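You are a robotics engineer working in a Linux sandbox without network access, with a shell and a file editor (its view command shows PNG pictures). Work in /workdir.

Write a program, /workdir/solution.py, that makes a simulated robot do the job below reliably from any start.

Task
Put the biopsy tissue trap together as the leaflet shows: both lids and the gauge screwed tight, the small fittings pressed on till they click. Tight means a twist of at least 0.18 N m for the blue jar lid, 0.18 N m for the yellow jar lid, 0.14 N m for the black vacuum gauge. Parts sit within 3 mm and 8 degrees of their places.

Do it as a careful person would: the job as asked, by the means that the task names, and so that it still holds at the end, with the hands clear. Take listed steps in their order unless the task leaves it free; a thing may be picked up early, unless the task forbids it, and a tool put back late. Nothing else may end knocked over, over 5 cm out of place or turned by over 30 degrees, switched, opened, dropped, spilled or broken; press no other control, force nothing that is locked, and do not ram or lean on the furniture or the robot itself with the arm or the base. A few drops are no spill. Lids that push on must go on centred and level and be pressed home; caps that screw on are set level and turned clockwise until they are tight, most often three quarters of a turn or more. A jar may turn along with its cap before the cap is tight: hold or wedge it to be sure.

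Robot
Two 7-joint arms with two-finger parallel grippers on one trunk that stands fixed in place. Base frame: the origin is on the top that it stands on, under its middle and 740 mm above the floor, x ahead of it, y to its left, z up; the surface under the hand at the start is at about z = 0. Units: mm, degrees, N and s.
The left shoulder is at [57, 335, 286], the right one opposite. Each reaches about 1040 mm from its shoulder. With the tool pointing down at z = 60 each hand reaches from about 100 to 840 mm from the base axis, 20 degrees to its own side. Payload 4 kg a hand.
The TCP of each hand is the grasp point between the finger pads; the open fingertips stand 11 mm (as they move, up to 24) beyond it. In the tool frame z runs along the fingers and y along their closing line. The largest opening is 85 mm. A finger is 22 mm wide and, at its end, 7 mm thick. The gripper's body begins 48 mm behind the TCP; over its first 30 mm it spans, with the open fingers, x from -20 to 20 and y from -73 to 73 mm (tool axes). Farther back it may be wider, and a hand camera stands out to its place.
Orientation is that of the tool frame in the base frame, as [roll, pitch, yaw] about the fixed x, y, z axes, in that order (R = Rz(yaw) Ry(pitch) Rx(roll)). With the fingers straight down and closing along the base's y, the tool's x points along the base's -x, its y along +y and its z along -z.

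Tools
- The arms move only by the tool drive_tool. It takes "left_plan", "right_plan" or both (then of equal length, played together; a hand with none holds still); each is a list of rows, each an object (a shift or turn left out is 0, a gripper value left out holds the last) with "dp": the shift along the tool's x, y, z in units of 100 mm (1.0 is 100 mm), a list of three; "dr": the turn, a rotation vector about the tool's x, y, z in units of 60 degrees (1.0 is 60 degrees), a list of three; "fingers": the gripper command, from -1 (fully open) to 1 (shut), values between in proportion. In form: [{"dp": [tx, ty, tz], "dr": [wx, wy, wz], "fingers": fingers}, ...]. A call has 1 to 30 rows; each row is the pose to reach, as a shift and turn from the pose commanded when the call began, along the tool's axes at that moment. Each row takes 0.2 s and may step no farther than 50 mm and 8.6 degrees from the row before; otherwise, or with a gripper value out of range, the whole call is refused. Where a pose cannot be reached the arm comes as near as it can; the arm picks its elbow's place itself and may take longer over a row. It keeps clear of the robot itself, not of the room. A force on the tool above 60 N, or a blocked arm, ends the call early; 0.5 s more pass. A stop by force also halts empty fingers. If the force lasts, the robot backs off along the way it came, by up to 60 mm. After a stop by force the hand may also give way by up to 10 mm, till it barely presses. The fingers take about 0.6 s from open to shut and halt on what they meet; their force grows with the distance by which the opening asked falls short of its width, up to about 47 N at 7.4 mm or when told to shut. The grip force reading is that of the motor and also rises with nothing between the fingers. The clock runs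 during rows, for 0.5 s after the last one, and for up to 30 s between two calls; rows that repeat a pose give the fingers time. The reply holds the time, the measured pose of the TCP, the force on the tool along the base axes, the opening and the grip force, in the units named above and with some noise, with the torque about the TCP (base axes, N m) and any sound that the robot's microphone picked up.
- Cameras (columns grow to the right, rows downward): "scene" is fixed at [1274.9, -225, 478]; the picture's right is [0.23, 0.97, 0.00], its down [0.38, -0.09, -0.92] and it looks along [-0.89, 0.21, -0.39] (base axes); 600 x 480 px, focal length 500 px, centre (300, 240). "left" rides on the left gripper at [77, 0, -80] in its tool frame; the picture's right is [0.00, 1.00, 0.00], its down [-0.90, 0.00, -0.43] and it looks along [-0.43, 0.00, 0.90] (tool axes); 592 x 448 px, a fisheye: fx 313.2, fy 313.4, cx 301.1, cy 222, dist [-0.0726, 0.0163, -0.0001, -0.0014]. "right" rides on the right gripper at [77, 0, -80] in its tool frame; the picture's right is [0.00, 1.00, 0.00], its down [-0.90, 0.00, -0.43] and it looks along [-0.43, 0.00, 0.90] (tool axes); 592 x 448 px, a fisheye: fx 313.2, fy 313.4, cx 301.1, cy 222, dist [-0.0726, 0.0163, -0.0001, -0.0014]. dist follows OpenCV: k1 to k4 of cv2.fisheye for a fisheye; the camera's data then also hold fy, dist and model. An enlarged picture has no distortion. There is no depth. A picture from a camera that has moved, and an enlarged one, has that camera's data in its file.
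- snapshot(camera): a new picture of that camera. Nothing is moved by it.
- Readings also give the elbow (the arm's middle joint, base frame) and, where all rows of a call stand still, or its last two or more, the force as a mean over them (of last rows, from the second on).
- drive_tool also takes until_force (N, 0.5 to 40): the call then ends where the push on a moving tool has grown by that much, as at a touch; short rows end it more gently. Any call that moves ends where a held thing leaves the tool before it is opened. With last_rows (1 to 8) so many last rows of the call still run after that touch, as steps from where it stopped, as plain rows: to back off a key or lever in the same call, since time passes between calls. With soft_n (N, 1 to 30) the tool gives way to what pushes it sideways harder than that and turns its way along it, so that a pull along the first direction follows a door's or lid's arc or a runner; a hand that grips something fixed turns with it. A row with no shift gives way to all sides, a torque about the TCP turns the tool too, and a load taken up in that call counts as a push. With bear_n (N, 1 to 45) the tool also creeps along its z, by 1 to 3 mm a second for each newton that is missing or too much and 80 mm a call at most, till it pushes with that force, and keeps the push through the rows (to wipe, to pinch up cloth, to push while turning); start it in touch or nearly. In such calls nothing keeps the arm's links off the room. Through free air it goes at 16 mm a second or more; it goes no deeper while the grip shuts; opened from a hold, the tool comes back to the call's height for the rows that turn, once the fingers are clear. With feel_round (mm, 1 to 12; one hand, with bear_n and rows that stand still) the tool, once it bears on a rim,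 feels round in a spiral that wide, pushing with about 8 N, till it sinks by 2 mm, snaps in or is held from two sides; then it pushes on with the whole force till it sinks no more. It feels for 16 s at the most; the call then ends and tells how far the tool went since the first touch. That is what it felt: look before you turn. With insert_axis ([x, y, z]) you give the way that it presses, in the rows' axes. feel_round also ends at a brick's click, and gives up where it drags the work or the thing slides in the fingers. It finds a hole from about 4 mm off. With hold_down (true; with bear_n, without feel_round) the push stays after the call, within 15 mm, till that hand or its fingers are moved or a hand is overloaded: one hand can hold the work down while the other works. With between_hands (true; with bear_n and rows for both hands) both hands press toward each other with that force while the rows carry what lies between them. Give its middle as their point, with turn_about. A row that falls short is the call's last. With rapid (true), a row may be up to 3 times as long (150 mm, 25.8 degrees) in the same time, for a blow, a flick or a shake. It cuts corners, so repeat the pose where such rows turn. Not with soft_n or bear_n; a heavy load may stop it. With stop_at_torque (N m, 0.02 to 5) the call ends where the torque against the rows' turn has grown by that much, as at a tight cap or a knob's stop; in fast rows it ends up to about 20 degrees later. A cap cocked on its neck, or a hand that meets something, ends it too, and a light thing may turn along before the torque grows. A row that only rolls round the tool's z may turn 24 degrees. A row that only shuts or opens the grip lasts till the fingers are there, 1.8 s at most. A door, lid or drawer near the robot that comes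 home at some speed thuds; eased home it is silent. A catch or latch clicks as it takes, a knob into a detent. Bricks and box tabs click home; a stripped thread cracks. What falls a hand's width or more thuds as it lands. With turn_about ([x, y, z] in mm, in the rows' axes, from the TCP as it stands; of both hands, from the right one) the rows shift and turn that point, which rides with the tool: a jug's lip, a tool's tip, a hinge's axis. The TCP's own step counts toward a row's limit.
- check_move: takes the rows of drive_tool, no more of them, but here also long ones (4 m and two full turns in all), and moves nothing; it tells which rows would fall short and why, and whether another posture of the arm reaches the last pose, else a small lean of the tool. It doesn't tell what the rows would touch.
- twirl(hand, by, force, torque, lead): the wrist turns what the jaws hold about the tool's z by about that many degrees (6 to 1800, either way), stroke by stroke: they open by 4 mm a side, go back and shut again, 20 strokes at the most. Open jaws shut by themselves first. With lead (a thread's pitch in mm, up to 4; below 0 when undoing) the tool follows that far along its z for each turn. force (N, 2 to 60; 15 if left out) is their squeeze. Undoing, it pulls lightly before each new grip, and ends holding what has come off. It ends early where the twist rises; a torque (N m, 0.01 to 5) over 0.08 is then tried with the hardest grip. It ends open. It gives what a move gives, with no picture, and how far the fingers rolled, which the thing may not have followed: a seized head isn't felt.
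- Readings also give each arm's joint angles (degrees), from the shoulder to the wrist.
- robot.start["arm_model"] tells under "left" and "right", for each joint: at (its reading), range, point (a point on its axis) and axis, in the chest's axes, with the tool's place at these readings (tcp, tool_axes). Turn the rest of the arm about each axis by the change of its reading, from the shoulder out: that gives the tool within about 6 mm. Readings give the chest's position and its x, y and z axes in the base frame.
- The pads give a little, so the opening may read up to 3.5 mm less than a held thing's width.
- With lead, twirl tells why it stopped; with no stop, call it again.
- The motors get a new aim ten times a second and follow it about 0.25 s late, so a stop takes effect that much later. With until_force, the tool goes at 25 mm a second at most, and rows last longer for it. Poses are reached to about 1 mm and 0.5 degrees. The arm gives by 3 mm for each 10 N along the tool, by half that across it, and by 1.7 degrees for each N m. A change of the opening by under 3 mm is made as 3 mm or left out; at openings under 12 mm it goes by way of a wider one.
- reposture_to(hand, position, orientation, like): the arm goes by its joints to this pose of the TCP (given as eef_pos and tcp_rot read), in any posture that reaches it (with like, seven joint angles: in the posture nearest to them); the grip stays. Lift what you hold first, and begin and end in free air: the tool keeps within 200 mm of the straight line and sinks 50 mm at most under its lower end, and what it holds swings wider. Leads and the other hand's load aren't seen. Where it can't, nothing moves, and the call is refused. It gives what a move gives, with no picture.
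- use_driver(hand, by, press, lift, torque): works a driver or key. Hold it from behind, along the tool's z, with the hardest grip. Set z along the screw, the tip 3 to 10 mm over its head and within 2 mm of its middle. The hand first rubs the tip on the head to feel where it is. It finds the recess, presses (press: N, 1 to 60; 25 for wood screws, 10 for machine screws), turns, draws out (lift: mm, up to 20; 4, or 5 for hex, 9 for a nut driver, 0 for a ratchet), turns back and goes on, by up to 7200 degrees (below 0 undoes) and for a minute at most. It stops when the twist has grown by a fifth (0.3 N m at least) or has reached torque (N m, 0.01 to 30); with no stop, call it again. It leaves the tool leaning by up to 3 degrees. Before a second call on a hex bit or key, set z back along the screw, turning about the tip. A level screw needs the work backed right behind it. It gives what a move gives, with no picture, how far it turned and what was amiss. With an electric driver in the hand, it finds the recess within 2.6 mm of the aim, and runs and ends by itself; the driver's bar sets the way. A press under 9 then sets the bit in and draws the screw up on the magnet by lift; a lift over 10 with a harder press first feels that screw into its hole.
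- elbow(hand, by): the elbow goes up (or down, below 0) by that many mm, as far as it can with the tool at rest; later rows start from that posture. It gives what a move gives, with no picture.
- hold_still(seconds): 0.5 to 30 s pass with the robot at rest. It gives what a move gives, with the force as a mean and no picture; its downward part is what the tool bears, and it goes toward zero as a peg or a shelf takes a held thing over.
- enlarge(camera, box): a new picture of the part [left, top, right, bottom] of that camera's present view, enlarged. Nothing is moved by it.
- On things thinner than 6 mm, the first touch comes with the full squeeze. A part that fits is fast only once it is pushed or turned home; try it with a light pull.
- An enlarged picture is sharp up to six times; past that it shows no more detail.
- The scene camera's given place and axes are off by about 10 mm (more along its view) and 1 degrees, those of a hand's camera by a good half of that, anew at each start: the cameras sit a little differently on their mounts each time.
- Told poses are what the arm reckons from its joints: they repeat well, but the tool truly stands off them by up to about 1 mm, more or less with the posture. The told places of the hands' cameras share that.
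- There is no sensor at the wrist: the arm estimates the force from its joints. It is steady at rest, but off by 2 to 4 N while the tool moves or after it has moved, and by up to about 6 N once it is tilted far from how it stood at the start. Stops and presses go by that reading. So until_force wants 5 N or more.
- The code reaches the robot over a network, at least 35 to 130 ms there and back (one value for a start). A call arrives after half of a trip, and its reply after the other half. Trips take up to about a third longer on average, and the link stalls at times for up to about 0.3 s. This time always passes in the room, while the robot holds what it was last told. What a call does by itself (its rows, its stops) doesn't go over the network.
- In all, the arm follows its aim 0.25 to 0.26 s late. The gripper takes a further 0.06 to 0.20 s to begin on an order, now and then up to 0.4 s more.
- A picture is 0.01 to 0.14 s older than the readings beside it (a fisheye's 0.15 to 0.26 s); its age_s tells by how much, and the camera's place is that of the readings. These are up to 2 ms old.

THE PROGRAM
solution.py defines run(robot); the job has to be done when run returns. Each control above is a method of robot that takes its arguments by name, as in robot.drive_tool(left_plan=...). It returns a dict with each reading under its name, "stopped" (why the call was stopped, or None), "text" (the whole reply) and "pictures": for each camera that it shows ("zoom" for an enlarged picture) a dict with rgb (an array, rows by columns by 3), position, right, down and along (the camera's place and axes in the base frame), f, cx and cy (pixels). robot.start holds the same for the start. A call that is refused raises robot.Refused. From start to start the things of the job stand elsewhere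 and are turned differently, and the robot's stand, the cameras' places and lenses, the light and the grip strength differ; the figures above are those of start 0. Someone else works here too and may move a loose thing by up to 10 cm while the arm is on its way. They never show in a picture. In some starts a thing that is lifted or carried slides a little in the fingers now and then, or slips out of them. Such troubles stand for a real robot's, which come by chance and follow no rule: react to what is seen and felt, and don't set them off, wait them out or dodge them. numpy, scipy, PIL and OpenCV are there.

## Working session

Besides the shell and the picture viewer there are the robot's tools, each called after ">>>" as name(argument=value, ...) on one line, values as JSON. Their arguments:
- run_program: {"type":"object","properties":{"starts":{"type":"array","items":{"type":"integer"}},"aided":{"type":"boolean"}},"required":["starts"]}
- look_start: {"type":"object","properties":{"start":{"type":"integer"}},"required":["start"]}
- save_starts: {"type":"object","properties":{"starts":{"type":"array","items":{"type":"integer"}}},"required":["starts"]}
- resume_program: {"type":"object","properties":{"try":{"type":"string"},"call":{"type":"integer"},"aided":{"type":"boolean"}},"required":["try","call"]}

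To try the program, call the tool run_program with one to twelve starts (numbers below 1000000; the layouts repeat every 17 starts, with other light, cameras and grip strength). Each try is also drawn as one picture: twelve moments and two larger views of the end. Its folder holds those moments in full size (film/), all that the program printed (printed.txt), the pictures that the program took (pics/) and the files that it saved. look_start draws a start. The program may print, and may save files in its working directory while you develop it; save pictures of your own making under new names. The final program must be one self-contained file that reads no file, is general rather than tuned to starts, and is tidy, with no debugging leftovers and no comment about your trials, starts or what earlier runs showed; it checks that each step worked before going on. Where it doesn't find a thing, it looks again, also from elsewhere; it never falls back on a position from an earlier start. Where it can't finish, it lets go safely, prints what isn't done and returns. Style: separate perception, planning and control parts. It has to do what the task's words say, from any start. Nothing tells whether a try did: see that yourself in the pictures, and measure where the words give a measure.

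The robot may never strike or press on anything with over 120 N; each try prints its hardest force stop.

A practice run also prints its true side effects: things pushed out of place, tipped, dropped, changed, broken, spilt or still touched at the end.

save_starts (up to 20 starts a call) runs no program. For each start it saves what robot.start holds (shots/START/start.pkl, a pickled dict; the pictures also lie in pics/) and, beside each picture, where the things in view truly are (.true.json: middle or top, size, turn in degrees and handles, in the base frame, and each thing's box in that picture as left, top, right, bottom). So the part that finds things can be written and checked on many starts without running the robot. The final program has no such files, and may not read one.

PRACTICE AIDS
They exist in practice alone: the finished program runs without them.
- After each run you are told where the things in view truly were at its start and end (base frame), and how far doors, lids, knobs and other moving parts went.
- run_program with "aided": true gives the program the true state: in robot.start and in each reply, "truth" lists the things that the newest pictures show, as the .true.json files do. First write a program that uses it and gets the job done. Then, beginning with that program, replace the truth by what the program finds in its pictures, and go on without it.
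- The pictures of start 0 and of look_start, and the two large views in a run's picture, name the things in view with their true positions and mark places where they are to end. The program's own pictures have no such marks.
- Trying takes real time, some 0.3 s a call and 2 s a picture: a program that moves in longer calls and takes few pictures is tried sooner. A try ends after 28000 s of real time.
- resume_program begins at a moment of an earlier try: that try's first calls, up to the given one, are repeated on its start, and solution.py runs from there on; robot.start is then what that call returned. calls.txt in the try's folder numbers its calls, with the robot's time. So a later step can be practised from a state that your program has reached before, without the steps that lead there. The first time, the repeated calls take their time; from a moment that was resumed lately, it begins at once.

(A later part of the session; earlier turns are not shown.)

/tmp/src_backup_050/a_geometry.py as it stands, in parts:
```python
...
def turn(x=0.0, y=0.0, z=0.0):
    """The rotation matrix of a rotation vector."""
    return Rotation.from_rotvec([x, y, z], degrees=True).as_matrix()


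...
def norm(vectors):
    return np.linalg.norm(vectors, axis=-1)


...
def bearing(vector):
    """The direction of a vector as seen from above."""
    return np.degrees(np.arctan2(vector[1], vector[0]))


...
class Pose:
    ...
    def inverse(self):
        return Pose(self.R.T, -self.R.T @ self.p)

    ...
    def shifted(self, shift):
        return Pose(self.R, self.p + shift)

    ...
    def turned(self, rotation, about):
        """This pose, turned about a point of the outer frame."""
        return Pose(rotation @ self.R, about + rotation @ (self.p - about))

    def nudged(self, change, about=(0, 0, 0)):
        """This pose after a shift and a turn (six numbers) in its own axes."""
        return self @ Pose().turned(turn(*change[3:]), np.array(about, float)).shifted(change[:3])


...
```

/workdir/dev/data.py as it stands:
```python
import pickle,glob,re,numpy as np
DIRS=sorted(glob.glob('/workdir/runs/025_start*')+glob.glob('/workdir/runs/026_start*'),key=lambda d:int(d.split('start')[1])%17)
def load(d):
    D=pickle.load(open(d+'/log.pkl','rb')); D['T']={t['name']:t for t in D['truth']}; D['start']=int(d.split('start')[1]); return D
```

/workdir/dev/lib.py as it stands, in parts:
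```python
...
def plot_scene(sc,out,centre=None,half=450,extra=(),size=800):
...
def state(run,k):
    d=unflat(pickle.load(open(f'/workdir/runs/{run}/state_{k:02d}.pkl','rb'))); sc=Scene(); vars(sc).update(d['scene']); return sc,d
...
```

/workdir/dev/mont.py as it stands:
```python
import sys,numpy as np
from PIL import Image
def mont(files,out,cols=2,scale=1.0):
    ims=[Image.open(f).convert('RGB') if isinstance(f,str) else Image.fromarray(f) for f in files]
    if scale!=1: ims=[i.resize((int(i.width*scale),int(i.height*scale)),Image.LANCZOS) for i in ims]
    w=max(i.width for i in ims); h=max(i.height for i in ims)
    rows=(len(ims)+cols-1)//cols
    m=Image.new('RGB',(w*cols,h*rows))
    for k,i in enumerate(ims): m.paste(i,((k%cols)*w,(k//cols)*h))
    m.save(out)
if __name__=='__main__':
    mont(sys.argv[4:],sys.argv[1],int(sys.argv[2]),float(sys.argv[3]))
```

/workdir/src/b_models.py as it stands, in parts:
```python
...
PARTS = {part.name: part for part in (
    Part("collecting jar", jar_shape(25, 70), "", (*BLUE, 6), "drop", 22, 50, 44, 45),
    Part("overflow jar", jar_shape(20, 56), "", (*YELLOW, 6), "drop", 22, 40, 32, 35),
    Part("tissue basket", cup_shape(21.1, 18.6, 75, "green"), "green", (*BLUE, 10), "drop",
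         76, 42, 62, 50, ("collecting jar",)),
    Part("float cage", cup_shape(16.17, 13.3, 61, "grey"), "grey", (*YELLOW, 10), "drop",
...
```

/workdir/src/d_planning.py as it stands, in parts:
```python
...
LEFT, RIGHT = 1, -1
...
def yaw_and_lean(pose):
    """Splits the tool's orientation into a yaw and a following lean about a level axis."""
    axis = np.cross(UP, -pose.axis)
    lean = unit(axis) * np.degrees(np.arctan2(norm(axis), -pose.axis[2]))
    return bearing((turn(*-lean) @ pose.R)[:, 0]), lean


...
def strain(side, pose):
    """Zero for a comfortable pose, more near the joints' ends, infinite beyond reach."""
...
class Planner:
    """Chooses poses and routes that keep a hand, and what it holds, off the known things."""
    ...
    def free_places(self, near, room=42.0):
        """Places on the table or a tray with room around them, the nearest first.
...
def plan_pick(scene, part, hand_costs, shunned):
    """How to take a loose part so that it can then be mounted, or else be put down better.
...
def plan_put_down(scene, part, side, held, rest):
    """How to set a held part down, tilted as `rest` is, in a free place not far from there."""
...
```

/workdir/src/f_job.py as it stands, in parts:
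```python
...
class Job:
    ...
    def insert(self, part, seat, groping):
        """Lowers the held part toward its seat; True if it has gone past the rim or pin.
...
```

>>> run_program(starts=[243,245,246,247,248,249,250,251,260,240])

```text
start 243: the program ran to its end; ended at 1601 s after 936 calls; force stops 0; side effects: none; picture: runs/054_start243/film.png
truly, at the start (base frame, mm): trap stand middle [490.0, 30.0, 16.0], turned 43.0 degrees; collecting jar middle [578.0, -256.0, 39.0], turned 135.0 degrees; overflow jar middle [508.0, -185.0, 32.0], turned 135.0 degrees; green tissue basket middle [641.0, -194.0, 42.0], turned 135.0 degrees; white float cage middle [570.0, -123.0, 35.0], turned 135.0 degrees; orange float middle [265.0, 95.0, 18.0], turned 133.0 degrees; grey link pipe middle [291.0, 331.0, 23.0], turned -19.0 degrees; blue jar lid middle [706.0, -129.0, 20.0], turned 135.0 degrees; yellow jar lid middle [646.0, -78.0, 20.0], turned -170.0 degrees; purple check valve middle [169.0, 182.0, 13.0], turned -88.0 degrees; white air filter middle [319.0, 245.0, 22.0], turned 146.0 degrees; silver hose barb middle [357.0, 202.0, 20.0], turned 133.0 degrees; black vacuum gauge middle [306.0, 154.0, 17.0], turned 133.0 degrees; red regulator knob middle [119.0, 136.0, 9.0], turned 58.0 degrees; brass silencer middle [212.0, 255.0, 13.0], turned -112.0 degrees; trap leaflet middle [258.0, -203.0, 133.0], turned 129.0 degrees
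truly, at the end (base frame, mm): trap stand middle [491.0, 30.0, 16.0], turned 44.0 degrees; collecting jar middle [440.0, 23.0, 41.0], turned 2.0 degrees; overflow jar middle [501.0, 81.0, 34.0], turned -179.0 degrees; green tissue basket middle [441.0, 22.0, 48.0], turned -106.0 degrees; white float cage middle [501.0, 80.0, 41.0], turned 49.0 degrees; grey link pipe middle [470.0, 51.0, 133.0], turned 43.0 degrees; blue jar lid middle [440.0, 23.0, 84.0], turned 12.0 degrees; yellow jar lid middle [501.0, 81.0, 70.0], turned 65.0 degrees; purple check valve middle [440.0, 23.0, 107.0], turned 73.0 degrees; white air filter middle [501.0, 81.0, 100.0], turned 32.0 degrees; silver hose barb middle [466.0, -57.0, 38.0], turned -163.0 degrees; black vacuum gauge middle [501.0, -24.0, 35.0], turned 128.0 degrees; red regulator knob middle [544.0, 18.0, 31.0], turned 142.0 degrees; brass silencer middle [578.0, 50.0, 36.0], turned -25.0 degrees; trap leaflet middle [258.0, -203.0, 133.0], turned 129.0 degrees; trap fittings tray middle [294.0, 211.0, 6.0], turned 133.0 degrees
Trouble: the overflow jar is not in its place.
The trap is put together.

start 245: the program ran to its end; ended at 1558 s after 860 calls; force stops 0; side effects: none; picture: runs/054_start245/film.png
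truly, at the start (base frame, mm): trap stand middle [441.0, 40.0, 16.0], turned -33.0 degrees; collecting jar middle [564.0, -248.0, 39.0], turned 130.0 degrees; overflow jar middle [500.0, -171.0, 32.0], turned 130.0 degrees; green tissue basket middle [631.0, -192.0, 42.0], turned 130.0 degrees; white float cage middle [543.0, -100.0, 35.0], turned 21.0 degrees; orange float middle [241.0, 93.0, 18.0], turned 137.0 degrees; grey link pipe middle [287.0, 368.0, 23.0], turned -76.0 degrees; blue jar lid middle [702.0, -133.0, 20.0], turned 130.0 degrees; yellow jar lid middle [638.0, -56.0, 20.0], turned 130.0 degrees; purple check valve middle [140.0, 98.0, 9.0], turned -129.0 degrees; white air filter middle [115.0, 172.0, 22.0], turned -92.0 degrees; silver hose barb middle [325.0, 207.0, 20.0], turned 137.0 degrees; black vacuum gauge middle [277.0, 156.0, 17.0], turned 137.0 degrees; red regulator knob middle [161.0, 222.0, 13.0], turned -56.0 degrees; brass silencer middle [224.0, 208.0, 13.0], turned 15.0 degrees; trap leaflet middle [236.0, -176.0, 133.0], turned 134.0 degrees
truly, at the end (base frame, mm): trap stand middle [440.0, 40.0, 16.0], turned -33.0 degrees; collecting jar middle [422.0, 88.0, 41.0], turned 162.0 degrees; overflow jar middle [492.0, 42.0, 34.0], turned -129.0 degrees; green tissue basket middle [423.0, 88.0, 48.0], turned -74.0 degrees; white float cage middle [493.0, 43.0, 41.0], turned 142.0 degrees; grey link pipe middle [457.0, 65.0, 133.0], turned 147.0 degrees; blue jar lid middle [422.0, 88.0, 84.0], turned 73.0 degrees; yellow jar lid middle [492.0, 42.0, 70.0], turned -125.0 degrees; purple check valve middle [422.0, 88.0, 107.0], turned -114.0 degrees; white air filter middle [492.0, 42.0, 100.0], turned 76.0 degrees;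 silver hose barb middle [350.0, 44.0, 38.0], turned 104.0 degrees; black vacuum gauge middle [390.0, 18.0, 35.0], turned -125.0 degrees; red regulator knob middle [440.0, -15.0, 31.0], turned 1.0 degrees; brass silencer middle [479.0, -40.0, 36.0], turned 99.0 degrees; trap leaflet middle [236.0, -176.0, 133.0], turned 134.0 degrees; trap fittings tray middle [261.0, 212.0, 6.0], turned 137.0 degrees
Trouble: the tissue basket is not in its place.
The trap is put together.

start 246: the program ran to its end; ended at 1408 s after 832 calls; force stops 0; side effects: tt muffler is still touched; picture: runs/054_start246/film.png
truly, at the start (base frame, mm): trap stand middle [441.0, 47.0, 16.0], turned -104.0 degrees; collecting jar middle [546.0, -278.0, 39.0], turned 134.0 degrees; overflow jar middle [477.0, -205.0, 32.0], turned 134.0 degrees; green tissue basket middle [610.0, -217.0, 42.0], turned 134.0 degrees; white float cage middle [516.0, -162.0, 35.0], turned 132.0 degrees; orange float middle [195.0, 45.0, 18.0], turned 135.0 degrees; grey link pipe middle [279.0, 298.0, 23.0], turned -29.0 degrees; blue jar lid middle [676.0, -154.0, 20.0], turned 134.0 degrees; yellow jar lid middle [594.0, -50.0, 20.0], turned 170.0 degrees; purple check valve middle [127.0, 42.0, 9.0], turned 129.0 degrees; white air filter middle [102.0, 139.0, 28.0], turned 135.0 degrees; silver hose barb middle [283.0, 156.0, 20.0], turned 135.0 degrees; black vacuum gauge middle [233.0, 106.0, 17.0], turned 135.0 degrees; red regulator knob middle [202.0, 155.0, 13.0], turned -169.0 degrees; brass silencer middle [147.0, 124.0, 13.0], turned 137.0 degrees; trap jar tray middle [578.0, -178.0, 6.0], turned 134.0 degrees
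truly, at the end (base frame, mm): trap stand middle [440.0, 48.0, 16.0], turned -104.0 degrees; collecting jar middle [480.0, 81.0, 41.0], turned 61.0 degrees; overflow jar middle [460.0, 0.0, 34.0], turned 120.0 degrees; green tissue basket middle [480.0, 81.0, 48.0], turned -87.0 degrees; white float cage middle [460.0, 1.0, 41.0], turned 51.0 degrees; grey link pipe middle [470.0, 40.0, 133.0], turned 76.0 degrees; blue jar lid middle [480.0, 81.0, 84.0], turned -140.0 degrees; yellow jar lid middle [460.0, 0.0, 70.0], turned -124.0 degrees; purple check valve middle [480.0, 81.0, 107.0], turned -126.0 degrees; white air filter middle [460.0, 0.0, 100.0], turned 71.0 degrees; silver hose barb middle [415.0, 135.0, 38.0], turned -129.0 degrees; black vacuum gauge middle [403.0, 88.0, 35.0], turned 84.0 degrees; red regulator knob middle [389.0, 30.0, 31.0], turned -44.0 degrees; brass silencer middle [365.0, -400.0, 359.0], turned 178.0 degrees; trap leaflet middle [218.0, -231.0, 133.0], turned 131.0 degrees
Trouble: the tissue basket is not in its place.
Trouble: there is no room to put the silencer down.
Trouble: there is no room to put the silencer down.
Trouble: there is no room to put the silencer down.
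Trouble: there is no room to put the silencer down.
Trouble: there is no room to put the silencer down.
Trouble: there is no room to put the silencer down.
Trouble: there is no room to put the silencer down.
Not done: silencer.

start 247: the program ran to its end; ended at 1589 s after 883 calls; force stops 0; side effects: none; picture: runs/054_start247/film.png
truly, at the start (base frame, mm): trap stand middle [436.0, 17.0, 16.0], turned 72.0 degrees; collecting jar middle [578.0, -256.0, 39.0], turned 135.0 degrees; overflow jar middle [508.0, -185.0, 32.0], turned 135.0 degrees; green tissue basket middle [641.0, -194.0, 42.0], turned 135.0 degrees; white float cage middle [534.0, -136.0, 35.0], turned -39.0 degrees; orange float middle [231.0, 81.0, 18.0], turned 135.0 degrees; grey link pipe middle [287.0, 259.0, 24.0], turned 85.0 degrees; blue jar lid middle [706.0, -129.0, 20.0], turned 135.0 degrees; yellow jar lid middle [622.0, -37.0, 20.0], turned 169.0 degrees; purple check valve middle [224.0, 211.0, 13.0], turned 4.0 degrees; white air filter middle [61.0, 154.0, 18.0], turned 43.0 degrees; silver hose barb middle [318.0, 191.0, 20.0], turned 135.0 degrees; black vacuum gauge middle [269.0, 141.0, 17.0], turned 135.0 degrees; red regulator knob middle [264.0, 337.0, 13.0], turned -137.0 degrees; brass silencer middle [191.0, 160.0, 13.0], turned -148.0 degrees; trap leaflet middle [270.0, -195.0, 133.0], turned 137.0 degrees
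truly, at the end (base frame, mm): trap stand middle [437.0, 17.0, 16.0], turned 72.0 degrees; collecting jar middle [396.0, -14.0, 41.0], turned 55.0 degrees; overflow jar middle [423.0, 67.0, 34.0], turned 69.0 degrees; green tissue basket middle [396.0, -13.0, 48.0], turned -178.0 degrees; white float cage middle [423.0, 68.0, 41.0], turned -20.0 degrees; grey link pipe middle [410.0, 26.0, 133.0], turned 72.0 degrees; blue jar lid middle [396.0, -14.0, 84.0], turned -56.0 degrees; yellow jar lid middle [423.0, 67.0, 70.0], turned 104.0 degrees; purple check valve middle [396.0, -14.0, 107.0], turned -67.0 degrees; white air filter middle [423.0, 67.0, 100.0], turned 81.0 degrees; silver hose barb middle [457.0, -72.0, 38.0], turned -133.0 degrees; black vacuum gauge middle [472.0, -26.0, 35.0], turned 159.0 degrees; red regulator knob middle [490.0, 31.0, 31.0], turned -164.0 degrees; brass silencer middle [505.0, 75.0, 36.0], turned -57.0 degrees; trap leaflet middle [270.0, -195.0, 133.0], turned 137.0 degrees; trap fittings tray middle [255.0, 198.0, 6.0], turned 135.0 degrees
Trouble: the float cage is not in its place.
The trap is put together.

start 248: the program ran to its end; ended at 1578 s after 887 calls; force stops 0; side effects: none; picture: runs/054_start248/film.png
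truly, at the start (base frame, mm): trap stand middle [437.0, 33.0, 16.0], turned 70.0 degrees; collecting jar middle [574.0, -256.0, 39.0], turned 134.0 degrees; overflow jar middle [504.0, -184.0, 32.0], turned 134.0 degrees; green tissue basket middle [637.0, -195.0, 42.0], turned 134.0 degrees; white float cage middle [573.0, -102.0, 35.0], turned -41.0 degrees; orange float middle [231.0, 81.0, 18.0], turned 135.0 degrees; grey link pipe middle [305.0, 340.0, 23.0], turned -102.0 degrees; blue jar lid middle [703.0, -131.0, 20.0], turned 134.0 degrees; yellow jar lid middle [634.0, -59.0, 20.0], turned 134.0 degrees; purple check valve middle [181.0, 241.0, 13.0], turned 24.0 degrees; white air filter middle [80.0, 127.0, 18.0], turned 71.0 degrees; silver hose barb middle [318.0, 191.0, 20.0], turned 135.0 degrees; black vacuum gauge middle [269.0, 141.0, 17.0], turned 135.0 degrees; red regulator knob middle [344.0, 284.0, 13.0], turned -165.0 degrees; brass silencer middle [284.0, 204.0, 13.0], turned -85.0 degrees; trap leaflet middle [252.0, -182.0, 133.0], turned 137.0 degrees
truly, at the end (base frame, mm): trap stand middle [437.0, 33.0, 16.0], turned 70.0 degrees; collecting jar middle [395.0, 4.0, 41.0], turned 49.0 degrees; overflow jar middle [423.0, 83.0, 34.0], turned 135.0 degrees; green tissue basket middle [395.0, 4.0, 48.0], turned 50.0 degrees; white float cage middle [424.0, 83.0, 41.0], turned 110.0 degrees; grey link pipe middle [410.0, 44.0, 133.0], turned 71.0 degrees; blue jar lid middle [395.0, 4.0, 84.0], turned 148.0 degrees; yellow jar lid middle [423.0, 83.0, 70.0], turned -11.0 degrees; purple check valve middle [395.0, 4.0, 107.0], turned 132.0 degrees; white air filter middle [423.0, 83.0, 100.0], turned 68.0 degrees; silver hose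 barb middle [454.0, -56.0, 38.0], turned 65.0 degrees; black vacuum gauge middle [470.0, -11.0, 35.0], turned 137.0 degrees; red regulator knob middle [490.0, 46.0, 31.0], turned -94.0 degrees; brass silencer middle [506.0, 89.0, 36.0], turned -72.0 degrees; trap leaflet middle [252.0, -182.0, 133.0], turned 137.0 degrees; trap fittings tray middle [255.0, 198.0, 6.0], turned 135.0 degrees
Trouble: the overflow jar is not in its place.
The trap is put together.

start 249: the program ran to its end; ended at 1524 s after 870 calls; force stops 0; side effects: none; picture: runs/054_start249/film.png
truly, at the start (base frame, mm): trap stand middle [355.0, -42.0, 16.0], turned 63.0 degrees; collecting jar middle [543.0, -291.0, 39.0], turned 135.0 degrees; overflow jar middle [472.0, -221.0, 32.0], turned 135.0 degrees; green tissue basket middle [605.0, -229.0, 42.0], turned 135.0 degrees; white float cage middle [573.0, -88.0, 35.0], turned -163.0 degrees; orange float middle [195.0, 45.0, 18.0], turned 135.0 degrees; grey link pipe middle [248.0, 314.0, 23.0], turned 71.0 degrees; blue jar lid middle [670.0, -164.0, 20.0], turned 135.0 degrees; yellow jar lid middle [506.0, 32.0, 16.0], turned 38.0 degrees; purple check valve middle [99.0, 32.0, 9.0], turned -65.0 degrees; white air filter middle [123.0, 115.0, 22.0], turned 55.0 degrees; silver hose barb middle [283.0, 156.0, 20.0], turned 135.0 degrees; black vacuum gauge middle [233.0, 106.0, 17.0], turned 135.0 degrees; red regulator knob middle [203.0, 175.0, 13.0], turned 64.0 degrees; brass silencer middle [62.0, 66.0, 9.0], turned -87.0 degrees; trap jar tray middle [573.0, -191.0, 6.0], turned 135.0 degrees
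truly, at the end (base frame, mm): trap stand middle [355.0, -42.0, 16.0], turned 63.0 degrees; collecting jar middle [309.0, -66.0, 41.0], turned -154.0 degrees; overflow jar middle [347.0, 10.0, 34.0], turned -150.0 degrees; green tissue basket middle [309.0, -65.0, 48.0], turned 66.0 degrees; white float cage middle [346.0, 10.0, 41.0], turned -79.0 degrees; grey link pipe middle [328.0, -28.0, 133.0], turned 63.0 degrees; blue jar lid middle [309.0, -66.0, 84.0], turned -4.0 degrees; yellow jar lid middle [347.0, 10.0, 70.0], turned -47.0 degrees; purple check valve middle [309.0, -66.0, 107.0], turned 62.0 degrees; white air filter middle [347.0, 10.0, 100.0], turned -96.0 degrees; silver hose barb middle [361.0, -132.0, 38.0], turned -142.0 degrees; black vacuum gauge middle [383.0, -90.0, 35.0], turned 151.0 degrees; red regulator knob middle [410.0, -36.0, 31.0], turned -156.0 degrees; brass silencer middle [431.0, 5.0, 36.0], turned -38.0 degrees; trap leaflet middle [200.0, -217.0, 133.0], turned 133.0 degrees
Trouble: the regulator knob is not in its place.
The trap is put together.

start 250: the program ran to its end; ended at 1555 s after 913 calls; force stops 0; side effects: none; picture: runs/054_start250/film.png
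truly, at the start (base frame, mm): trap stand middle [450.0, 49.0, 16.0], turned 84.0 degrees; collecting jar middle [591.0, -234.0, 39.0], turned 134.0 degrees; overflow jar middle [522.0, -162.0, 32.0], turned 134.0 degrees; green tissue basket middle [654.0, -173.0, 42.0], turned 134.0 degrees; white float cage middle [542.0, -100.0, 35.0], turned 92.0 degrees; orange float middle [231.0, 81.0, 18.0], turned 135.0 degrees; grey link pipe middle [226.0, 173.0, 24.0], turned 35.0 degrees; blue jar lid middle [721.0, -109.0, 20.0], turned 134.0 degrees; yellow jar lid middle [651.0, -37.0, 20.0], turned 134.0 degrees; purple check valve middle [294.0, 239.0, 13.0], turned -177.0 degrees; white air filter middle [156.0, 202.0, 22.0], turned -179.0 degrees; silver hose barb middle [318.0, 191.0, 20.0], turned 135.0 degrees; black vacuum gauge middle [269.0, 141.0, 17.0], turned 135.0 degrees; red regulator knob middle [234.0, 305.0, 13.0], turned 155.0 degrees; brass silencer middle [326.0, 352.0, 9.0], turned 80.0 degrees; trap leaflet middle [222.0, -170.0, 133.0], turned 137.0 degrees
truly, at the end (base frame, mm): trap stand middle [451.0, 49.0, 16.0], turned 85.0 degrees; collecting jar middle [418.0, 10.0, 41.0], turned -110.0 degrees; green tissue basket middle [417.0, 11.0, 48.0], turned -110.0 degrees; grey link pipe middle [422.0, 52.0, 133.0], turned 85.0 degrees; blue jar lid middle [418.0, 10.0, 84.0], turned -120.0 degrees; yellow jar lid middle [425.0, 95.0, 70.0], turned -2.0 degrees; purple check valve middle [418.0, 10.0, 107.0], turned 54.0 degrees; white air filter middle [425.0, 95.0, 100.0], turned -66.0 degrees; silver hose barb middle [489.0, -33.0, 38.0], turned -120.0 degrees; black vacuum gauge middle [494.0, 15.0, 35.0], turned 151.0 degrees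; red regulator knob middle [500.0, 74.0, 31.0], turned -30.0 degrees; brass silencer middle [504.0, 120.0, 36.0], turned 157.0 degrees; trap leaflet middle [222.0, -170.0, 133.0], turned 137.0 degrees; trap fittings tray middle [255.0, 198.0, 6.0], turned 135.0 degrees
Trouble: the tissue basket is not in its place.
The trap is put together.

start 251: the program ran to its end; ended at 1386 s after 809 calls; force stops 0; side effects: none; picture: runs/054_start251/film.png
truly, at the start (base frame, mm): trap stand middle [430.0, 60.0, 16.0], turned 60.0 degrees; collecting jar middle [578.0, -256.0, 39.0], turned 135.0 degrees; overflow jar middle [508.0, -185.0, 32.0], turned 135.0 degrees; green tissue basket middle [641.0, -194.0, 42.0], turned 135.0 degrees; white float cage middle [583.0, -88.0, 35.0], turned -114.0 degrees; orange float middle [244.0, 89.0, 18.0], turned 134.0 degrees; grey link pipe middle [337.0, 243.0, 24.0], turned -48.0 degrees; blue jar lid middle [706.0, -129.0, 20.0], turned 135.0 degrees; yellow jar lid middle [635.0, -58.0, 20.0], turned 135.0 degrees; purple check valve middle [345.0, 307.0, 13.0], turned 110.0 degrees; white air filter middle [152.0, 184.0, 28.0], turned 134.0 degrees; silver hose barb middle [333.0, 198.0, 20.0], turned 134.0 degrees; black vacuum gauge middle [283.0, 149.0, 17.0], turned 134.0 degrees; red regulator knob middle [90.0, 144.0, 9.0], turned 118.0 degrees; brass silencer middle [275.0, 291.0, 13.0], turned 52.0 degrees; trap leaflet middle [246.0, -199.0, 133.0], turned 126.0 degrees
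truly, at the end (base frame, mm): trap stand middle [430.0, 60.0, 16.0], turned 60.0 degrees; collecting jar middle [383.0, 40.0, 41.0], turned -164.0 degrees; overflow jar middle [424.0, 112.0, 34.0], turned -153.0 degrees; green tissue basket middle [382.0, 40.0, 48.0], turned -101.0 degrees; white float cage middle [424.0, 112.0, 41.0], turned 21.0 degrees; grey link pipe middle [404.0, 76.0, 133.0], turned -120.0 degrees; blue jar lid middle [383.0, 40.0, 84.0], turned -93.0 degrees; yellow jar lid middle [424.0, 112.0, 70.0], turned -133.0 degrees; purple check valve middle [383.0, 40.0, 107.0], turned -139.0 degrees; white air filter middle [424.0, 112.0, 100.0], turned -166.0 degrees; silver hose barb middle [430.0, -30.0, 38.0], turned -146.0 degrees; black vacuum gauge middle [455.0, 11.0, 35.0], turned 145.0 degrees; red regulator knob middle [485.0, 63.0, 31.0], turned -172.0 degrees; brass silencer middle [508.0, 103.0, 36.0], turned 157.0 degrees; trap leaflet middle [246.0, -199.0, 133.0], turned 126.0 degrees; trap fittings tray middle [270.0, 206.0, 6.0], turned 134.0 degrees
The trap is put together.

start 260: the program ran to its end; ended at 1448 s after 833 calls; force stops 0; side effects: none; picture: runs/054_start260/film.png
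truly, at the start (base frame, mm): trap stand middle [490.0, 30.0, 16.0], turned 43.0 degrees; collecting jar middle [578.0, -256.0, 39.0], turned 135.0 degrees; overflow jar middle [508.0, -185.0, 32.0], turned 135.0 degrees; green tissue basket middle [641.0, -194.0, 42.0], turned 135.0 degrees; white float cage middle [570.0, -123.0, 35.0], turned 135.0 degrees; orange float middle [265.0, 95.0, 18.0], turned 133.0 degrees; grey link pipe middle [291.0, 331.0, 23.0], turned -19.0 degrees; blue jar lid middle [706.0, -129.0, 20.0], turned 135.0 degrees; yellow jar lid middle [646.0, -78.0, 20.0], turned -170.0 degrees; purple check valve middle [169.0, 182.0, 13.0], turned -88.0 degrees; white air filter middle [319.0, 245.0, 22.0], turned 146.0 degrees; silver hose barb middle [358.0, 202.0, 20.0], turned 133.0 degrees; black vacuum gauge middle [306.0, 154.0, 17.0], turned 133.0 degrees; red regulator knob middle [119.0, 136.0, 9.0], turned 58.0 degrees; brass silencer middle [212.0, 255.0, 13.0], turned -112.0 degrees; trap fittings tray middle [294.0, 211.0, 6.0], turned 133.0 degrees
truly, at the end (base frame, mm): trap stand middle [491.0, 30.0, 16.0], turned 43.0 degrees; collecting jar middle [441.0, 23.0, 41.0], turned 79.0 degrees; overflow jar middle [501.0, 81.0, 34.0], turned 175.0 degrees; green tissue basket middle [441.0, 24.0, 48.0], turned -109.0 degrees; white float cage middle [502.0, 81.0, 41.0], turned -103.0 degrees; grey link pipe middle [471.0, 53.0, 133.0], turned 43.0 degrees; blue jar lid middle [441.0, 23.0, 84.0], turned -51.0 degrees; yellow jar lid middle [501.0, 81.0, 70.0], turned 80.0 degrees; purple check valve middle [441.0, 23.0, 107.0], turned -119.0 degrees; white air filter middle [501.0, 81.0, 100.0], turned 128.0 degrees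; silver hose barb middle [466.0, -57.0, 38.0], turned -164.0 degrees; black vacuum gauge middle [501.0, -24.0, 35.0], turned 128.0 degrees; red regulator knob middle [544.0, 17.0, 31.0], turned 42.0 degrees; brass silencer middle [578.0, 49.0, 36.0], turned -24.0 degrees; trap leaflet middle [258.0, -203.0, 133.0], turned 129.0 degrees; trap fittings tray middle [294.0, 211.0, 6.0], turned 133.0 degrees
The trap is put together.

start 240: the program ran to its end; ended at 1590 s after 892 calls; force stops 0; side effects: none; picture: runs/054_start240/film.png
truly, at the start (base frame, mm): trap stand middle [436.0, 35.0, 16.0], turned -55.0 degrees; collecting jar middle [168.0, -154.0, 39.0], turned 45.0 degrees; overflow jar middle [239.0, -83.0, 32.0], turned 45.0 degrees; green tissue basket middle [231.0, -216.0, 42.0], turned 45.0 degrees; white float cage middle [341.0, -53.0, 31.0], turned 147.0 degrees; orange float middle [505.0, 194.0, 18.0], turned 45.0 degrees; grey link pipe middle [793.0, 120.0, 20.0], turned -113.0 degrees; blue jar lid middle [296.0, -281.0, 20.0], turned 45.0 degrees; yellow jar lid middle [575.0, -73.0, 16.0], turned 123.0 degrees; purple check valve middle [617.0, 266.0, 13.0], turned -93.0 degrees; white air filter middle [560.0, 340.0, 19.0], turned 168.0 degrees; silver hose barb middle [615.0, 106.0, 20.0], turned 45.0 degrees; black vacuum gauge middle [566.0, 156.0, 17.0], turned 45.0 degrees; red regulator knob middle [519.0, 291.0, 9.0], turned -138.0 degrees; brass silencer middle [589.0, 235.0, 13.0], turned 136.0 degrees; pink patient top middle [633.0, 503.0, 44.0], its own corners (two of the hem, then the upper outer ends) [[694.0, 575.0, 4.0], [639.0, 481.0, 2.0], [599.0, 650.0, 12.0], [725.0, 509.0,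 1.0]], the middle of its top edge [532.0, 447.0, 4.0], 12% lying open
truly, at the end (base frame, mm): trap stand middle [436.0, 34.0, 16.0], turned -55.0 degrees; collecting jar middle [436.0, 85.0, 41.0], turned 59.0 degrees; overflow jar middle [484.0, 17.0, 34.0], turned -70.0 degrees; green tissue basket middle [436.0, 85.0, 48.0], turned -13.0 degrees; white float cage middle [485.0, 18.0, 41.0], turned -5.0 degrees; grey link pipe middle [460.0, 51.0, 133.0], turned 125.0 degrees; blue jar lid middle [436.0, 85.0, 84.0], turned -171.0 degrees; yellow jar lid middle [484.0, 17.0, 70.0], turned -148.0 degrees; purple check valve middle [436.0, 85.0, 107.0], turned -33.0 degrees; white air filter middle [484.0, 17.0, 100.0], turned -104.0 degrees; silver hose barb middle [354.0, 72.0, 38.0], turned 11.0 degrees; black vacuum gauge middle [381.0, 33.0, 35.0], turned -50.0 degrees; red regulator knob middle [415.0, -17.0, 31.0], turned -93.0 degrees; brass silencer middle [441.0, -54.0, 36.0], turned -5.0 degrees; trap leaflet middle [287.0, 241.0, 133.0], turned 45.0 degrees; trap jar tray middle [269.0, -184.0, 6.0], turned 45.0 degrees
Trouble: the air filter is not in its place.
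The trap is put together.
```

```bash
cd /workdir; cat > /tmp/t12.py <<'EOF'
import sys,os; sys.path.insert(0,'/workdir/dev')
from lib import *
sc,d=state('050_start110',13); part=PARTS['silencer']; p0=sc.loose[part.name]
print(p0.p,bearing(p0.axis),sc.leaflet.p,len(Planner(sc,[part.name]).free_places(p0.p)))
plot_scene(sc,'/tmp/m.png')
im=cv2.imread('/tmp/m.png'); k=800/900
for q in Planner(sc,[part.name]).free_places(p0.p): cv2.circle(im,(int(400-q[1]*k),int(400-(q[0]-420)*k)),3,(0,160,0),-1)
cv2.imwrite('/tmp/m.png',im)
rng=np.random.default_rng(0)
for k in range(8):
    pose=sc.loose[part.name]=p0.shifted(np.r_[rng.normal(size=2)*1.5,0]).turned(turn(z=rng.normal()*3),p0.p)
    t=time.time(); g=plan_pick(sc,part,{RIGHT:0,LEFT:1},[]); held=g.pose.inverse@pose
    y,l=yaw_and_lean(g.pose); res=[]
    for j in range(4):
        h=held.nudged(np.r_[rng.normal(size=3)*.4,rng.normal(size=3)*.3]) if j else held
        o=plan_put_down(sc,part,g.side,h,g.then); res.append(o and (o.then.p[:2].round(),round(strain(g.side,o.pose),1)))
    print(g.side,f'yaw {y:.0f} lean {norm(l):.0f} then {g.then.tilt:.0f} w {g.width} {time.time()-t:.0f}s',res)
EOF
python3 /tmp/t12.py; tail -32 runs/054_start246/calls.txt; grep -H "MOVED trap leaflet" runs/0[345]*/log.txt | cut -c1-120 | tail -20
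```

```text
[157.46 114.43  14.08] 136.13732978250079 [ 213.1  -235.24    0.01] 362
-1 yaw 138 lean 0 then 96 w 18 1s [(array([262.,   5.]), np.float64(1.9)), (array([274., -18.]), np.float64(2.0)), (array([274., -18.]), np.float64(1.9)), (array([262.,   5.]), np.float64(2.0))]
-1 yaw 137 lean 0 then 96 w 18 1s [(array([262.,   5.]), np.float64(1.9)), (array([262.,   5.]), np.float64(1.9)), (array([262.,   5.]), np.float64(1.9)), (array([262.,   5.]), np.float64(1.8))]
-1 yaw 137 lean 0 then 96 w 18 1s [(array([262.,   6.]), np.float64(1.9)), (array([262.,   6.]), np.float64(1.9)), (array([262.,   6.]), np.float64(1.9)), (array([262.,   6.]), np.float64(1.7))]
-1 yaw 135 lean 0 then 96 w 18 1s [(array([278., -17.]), np.float64(1.9)), (array([262.,   6.]), np.float64(1.8)), (array([262.,   6.]), np.float64(1.8)), (array([278., -17.]), np.float64(1.8))]
-1 yaw 138 lean 0 then 96 w 18 1s [(array([262.,   5.]), np.float64(1.9)), (array([262.,   5.]), np.float64(2.0)), (array([274., -18.]), np.float64(1.8)), (array([262.,   5.]), np.float64(1.9))]
-1 yaw 138 lean 0 then 96 w 18 1s [(array([262.,   5.]), np.float64(1.9)), (array([262.,   5.]), np.float64(1.9)), (array([262.,   5.]), np.float64(1.8)), (array([274., -18.]), np.float64(1.9))]
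-1 yaw 134 lean 0 then 96 w 18 1s [(array([278., -17.]), np.float64(1.9)), (array([262.,   6.]), np.float64(2.0)), (array([262.,   6.]), np.float64(1.9)), (array([278., -17.]), np.float64(1.7))]
-1 yaw 139 lean 0 then 96 w 18 1s [(array([261.,   5.]), np.float64(1.9)), (array([274., -18.]), np.float64(1.8)), (array([261.,   5.]), np.float64(1.9)), (array([274., -18.]), np.float64(1.8))]
801 1356.4 s drive_tool
802 1357.9 s drive_tool
803 1358.0 s enlarge
804 1359.7 s drive_tool
805 1361.1 s drive_tool
806 1362.7 s drive_tool
807 1364.0 s drive_tool
808 1367.6 s drive_tool
809 1367.7 s enlarge
810 1368.5 s snapshot
811 1372.8 s drive_tool
812 1374.5 s drive_tool
813 1374.6 s enlarge
814 1375.8 s drive_tool
815 1377.8 s drive_tool
816 1378.7 s drive_tool
817 1379.9 s drive_tool
818 1381.3 s drive_tool
819 1383.6 s drive_tool
820 1384.9 s drive_tool
821 1387.3 s drive_tool
822 1389.3 s drive_tool
823 1391.4 s drive_tool
824 1392.9 s drive_tool
825 1394.8 s drive_tool
826 1396.8 s drive_tool
827 1398.7 s drive_tool
828 1400.7 s drive_tool
829 1402.6 s drive_tool
830 1404.6 s drive_tool
831 1406.5 s drive_tool
832 1408.5 s drive_tool
runs/034_start37/log.txt:[882 1514] MOVED trap leaflet [-12.  -9.   0.]
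runs/034_start37/log.txt:[888 1529] MOVED trap leaflet [-2. -2.  0.]
runs/034_start37/log.txt:[889 1531] MOVED trap leaflet [-2. -2.  0.]
runs/034_start37/log.txt:[890 1532] MOVED trap leaflet [-1.  0.  0.]
runs/034_start37/log.txt:[896 1539] MOVED trap leaflet [-7. -4.  0.]
runs/034_start45/log.txt:[418 808] MOVED trap leaflet [-18. -20.   0.]
runs/034_start45/log.txt:[421 811] MOVED trap leaflet [-3. -3.  0.]
runs/034_start45/log.txt:[433 835] MOVED trap leaflet [-2. -3.  0.]
runs/034_start45/log.txt:[445 860] MOVED trap leaflet [-2. -1.  0.]
runs/034_start45/log.txt:[449 869] MOVED trap leaflet [1. 0. 0.]
runs/035_start51/log.txt:[530 949] MOVED trap leaflet [ 0. -1.  0.]
runs/035_start51/log.txt:[533 952] MOVED trap leaflet [-6. -7.  0.]
runs/035_start52/log.txt:[287 496] MOVED trap leaflet [-1.  0.  0.]
runs/035_start55/log.txt:[803 1398] MOVED trap leaflet [ 3. -4.  0.]
runs/035_start57/log.txt:[488 887] MOVED trap leaflet [ 0. -1.  0.]
runs/035_start57/log.txt:[812 1404] MOVED trap leaflet [ 2. -2.  0.]
runs/037_start63/log.txt:[332 616] MOVED trap leaflet [-1. -1.  0.]
runs/037_start66/log.txt:[602 1112] MOVED trap leaflet [-37. -44.   0.]
runs/037_start66/log.txt:[604 1116] MOVED trap leaflet [-4. -5.  0.]
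runs/037_start66/log.txt:[616 1137] MOVED trap leaflet [ 0. -1.  0.]
```

View /tmp/m.png

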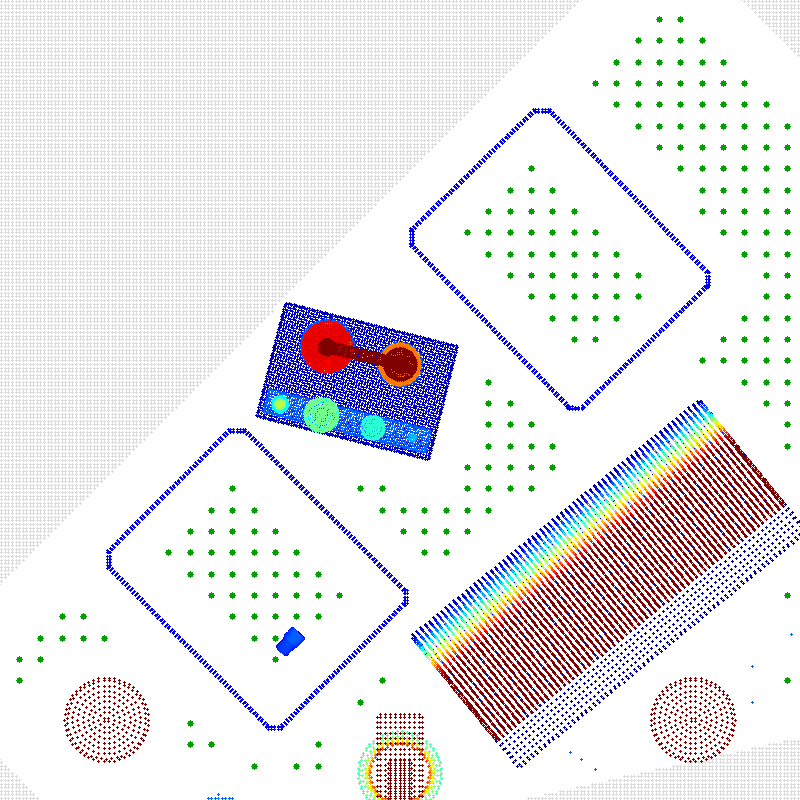

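View /workdir/runs/054_start246/film.png

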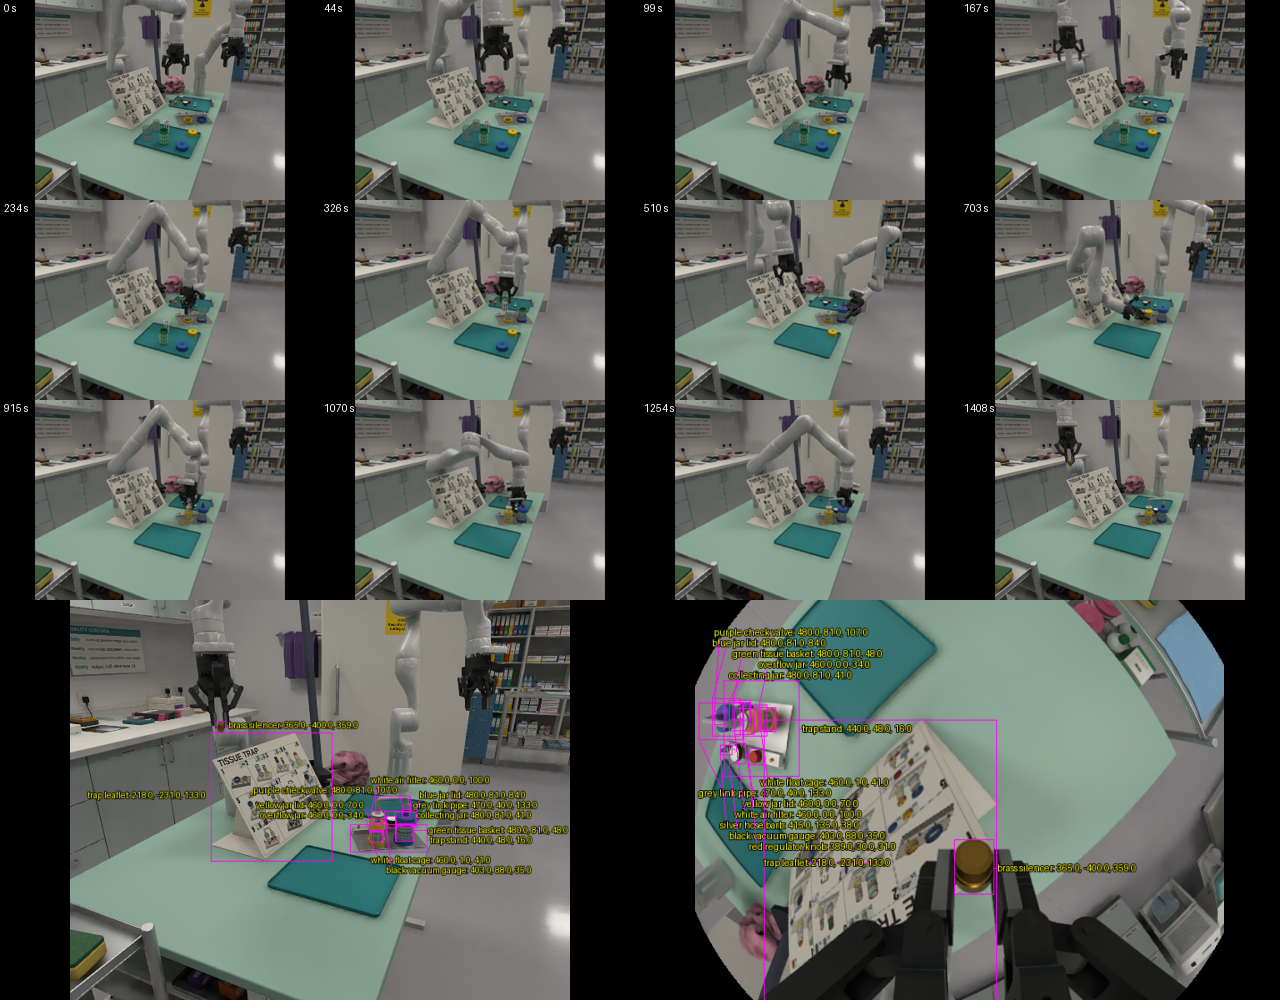

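```bash
cd /workdir; ls; wc -l src/*; cmp solution.py /tmp/solution_054.py && echo same
```

```text
__pycache__
build.sh
dev
pics
runs
shots
solution.py
src
start0
   253 src/a_geometry.py
   174 src/b_models.py
   658 src/c_perception.py
   565 src/d_planning.py
   233 src/e_control.py
   577 src/f_job.py
   143 src/z_debug.py
    22 src/z_exp.py
  2625 total
same
```

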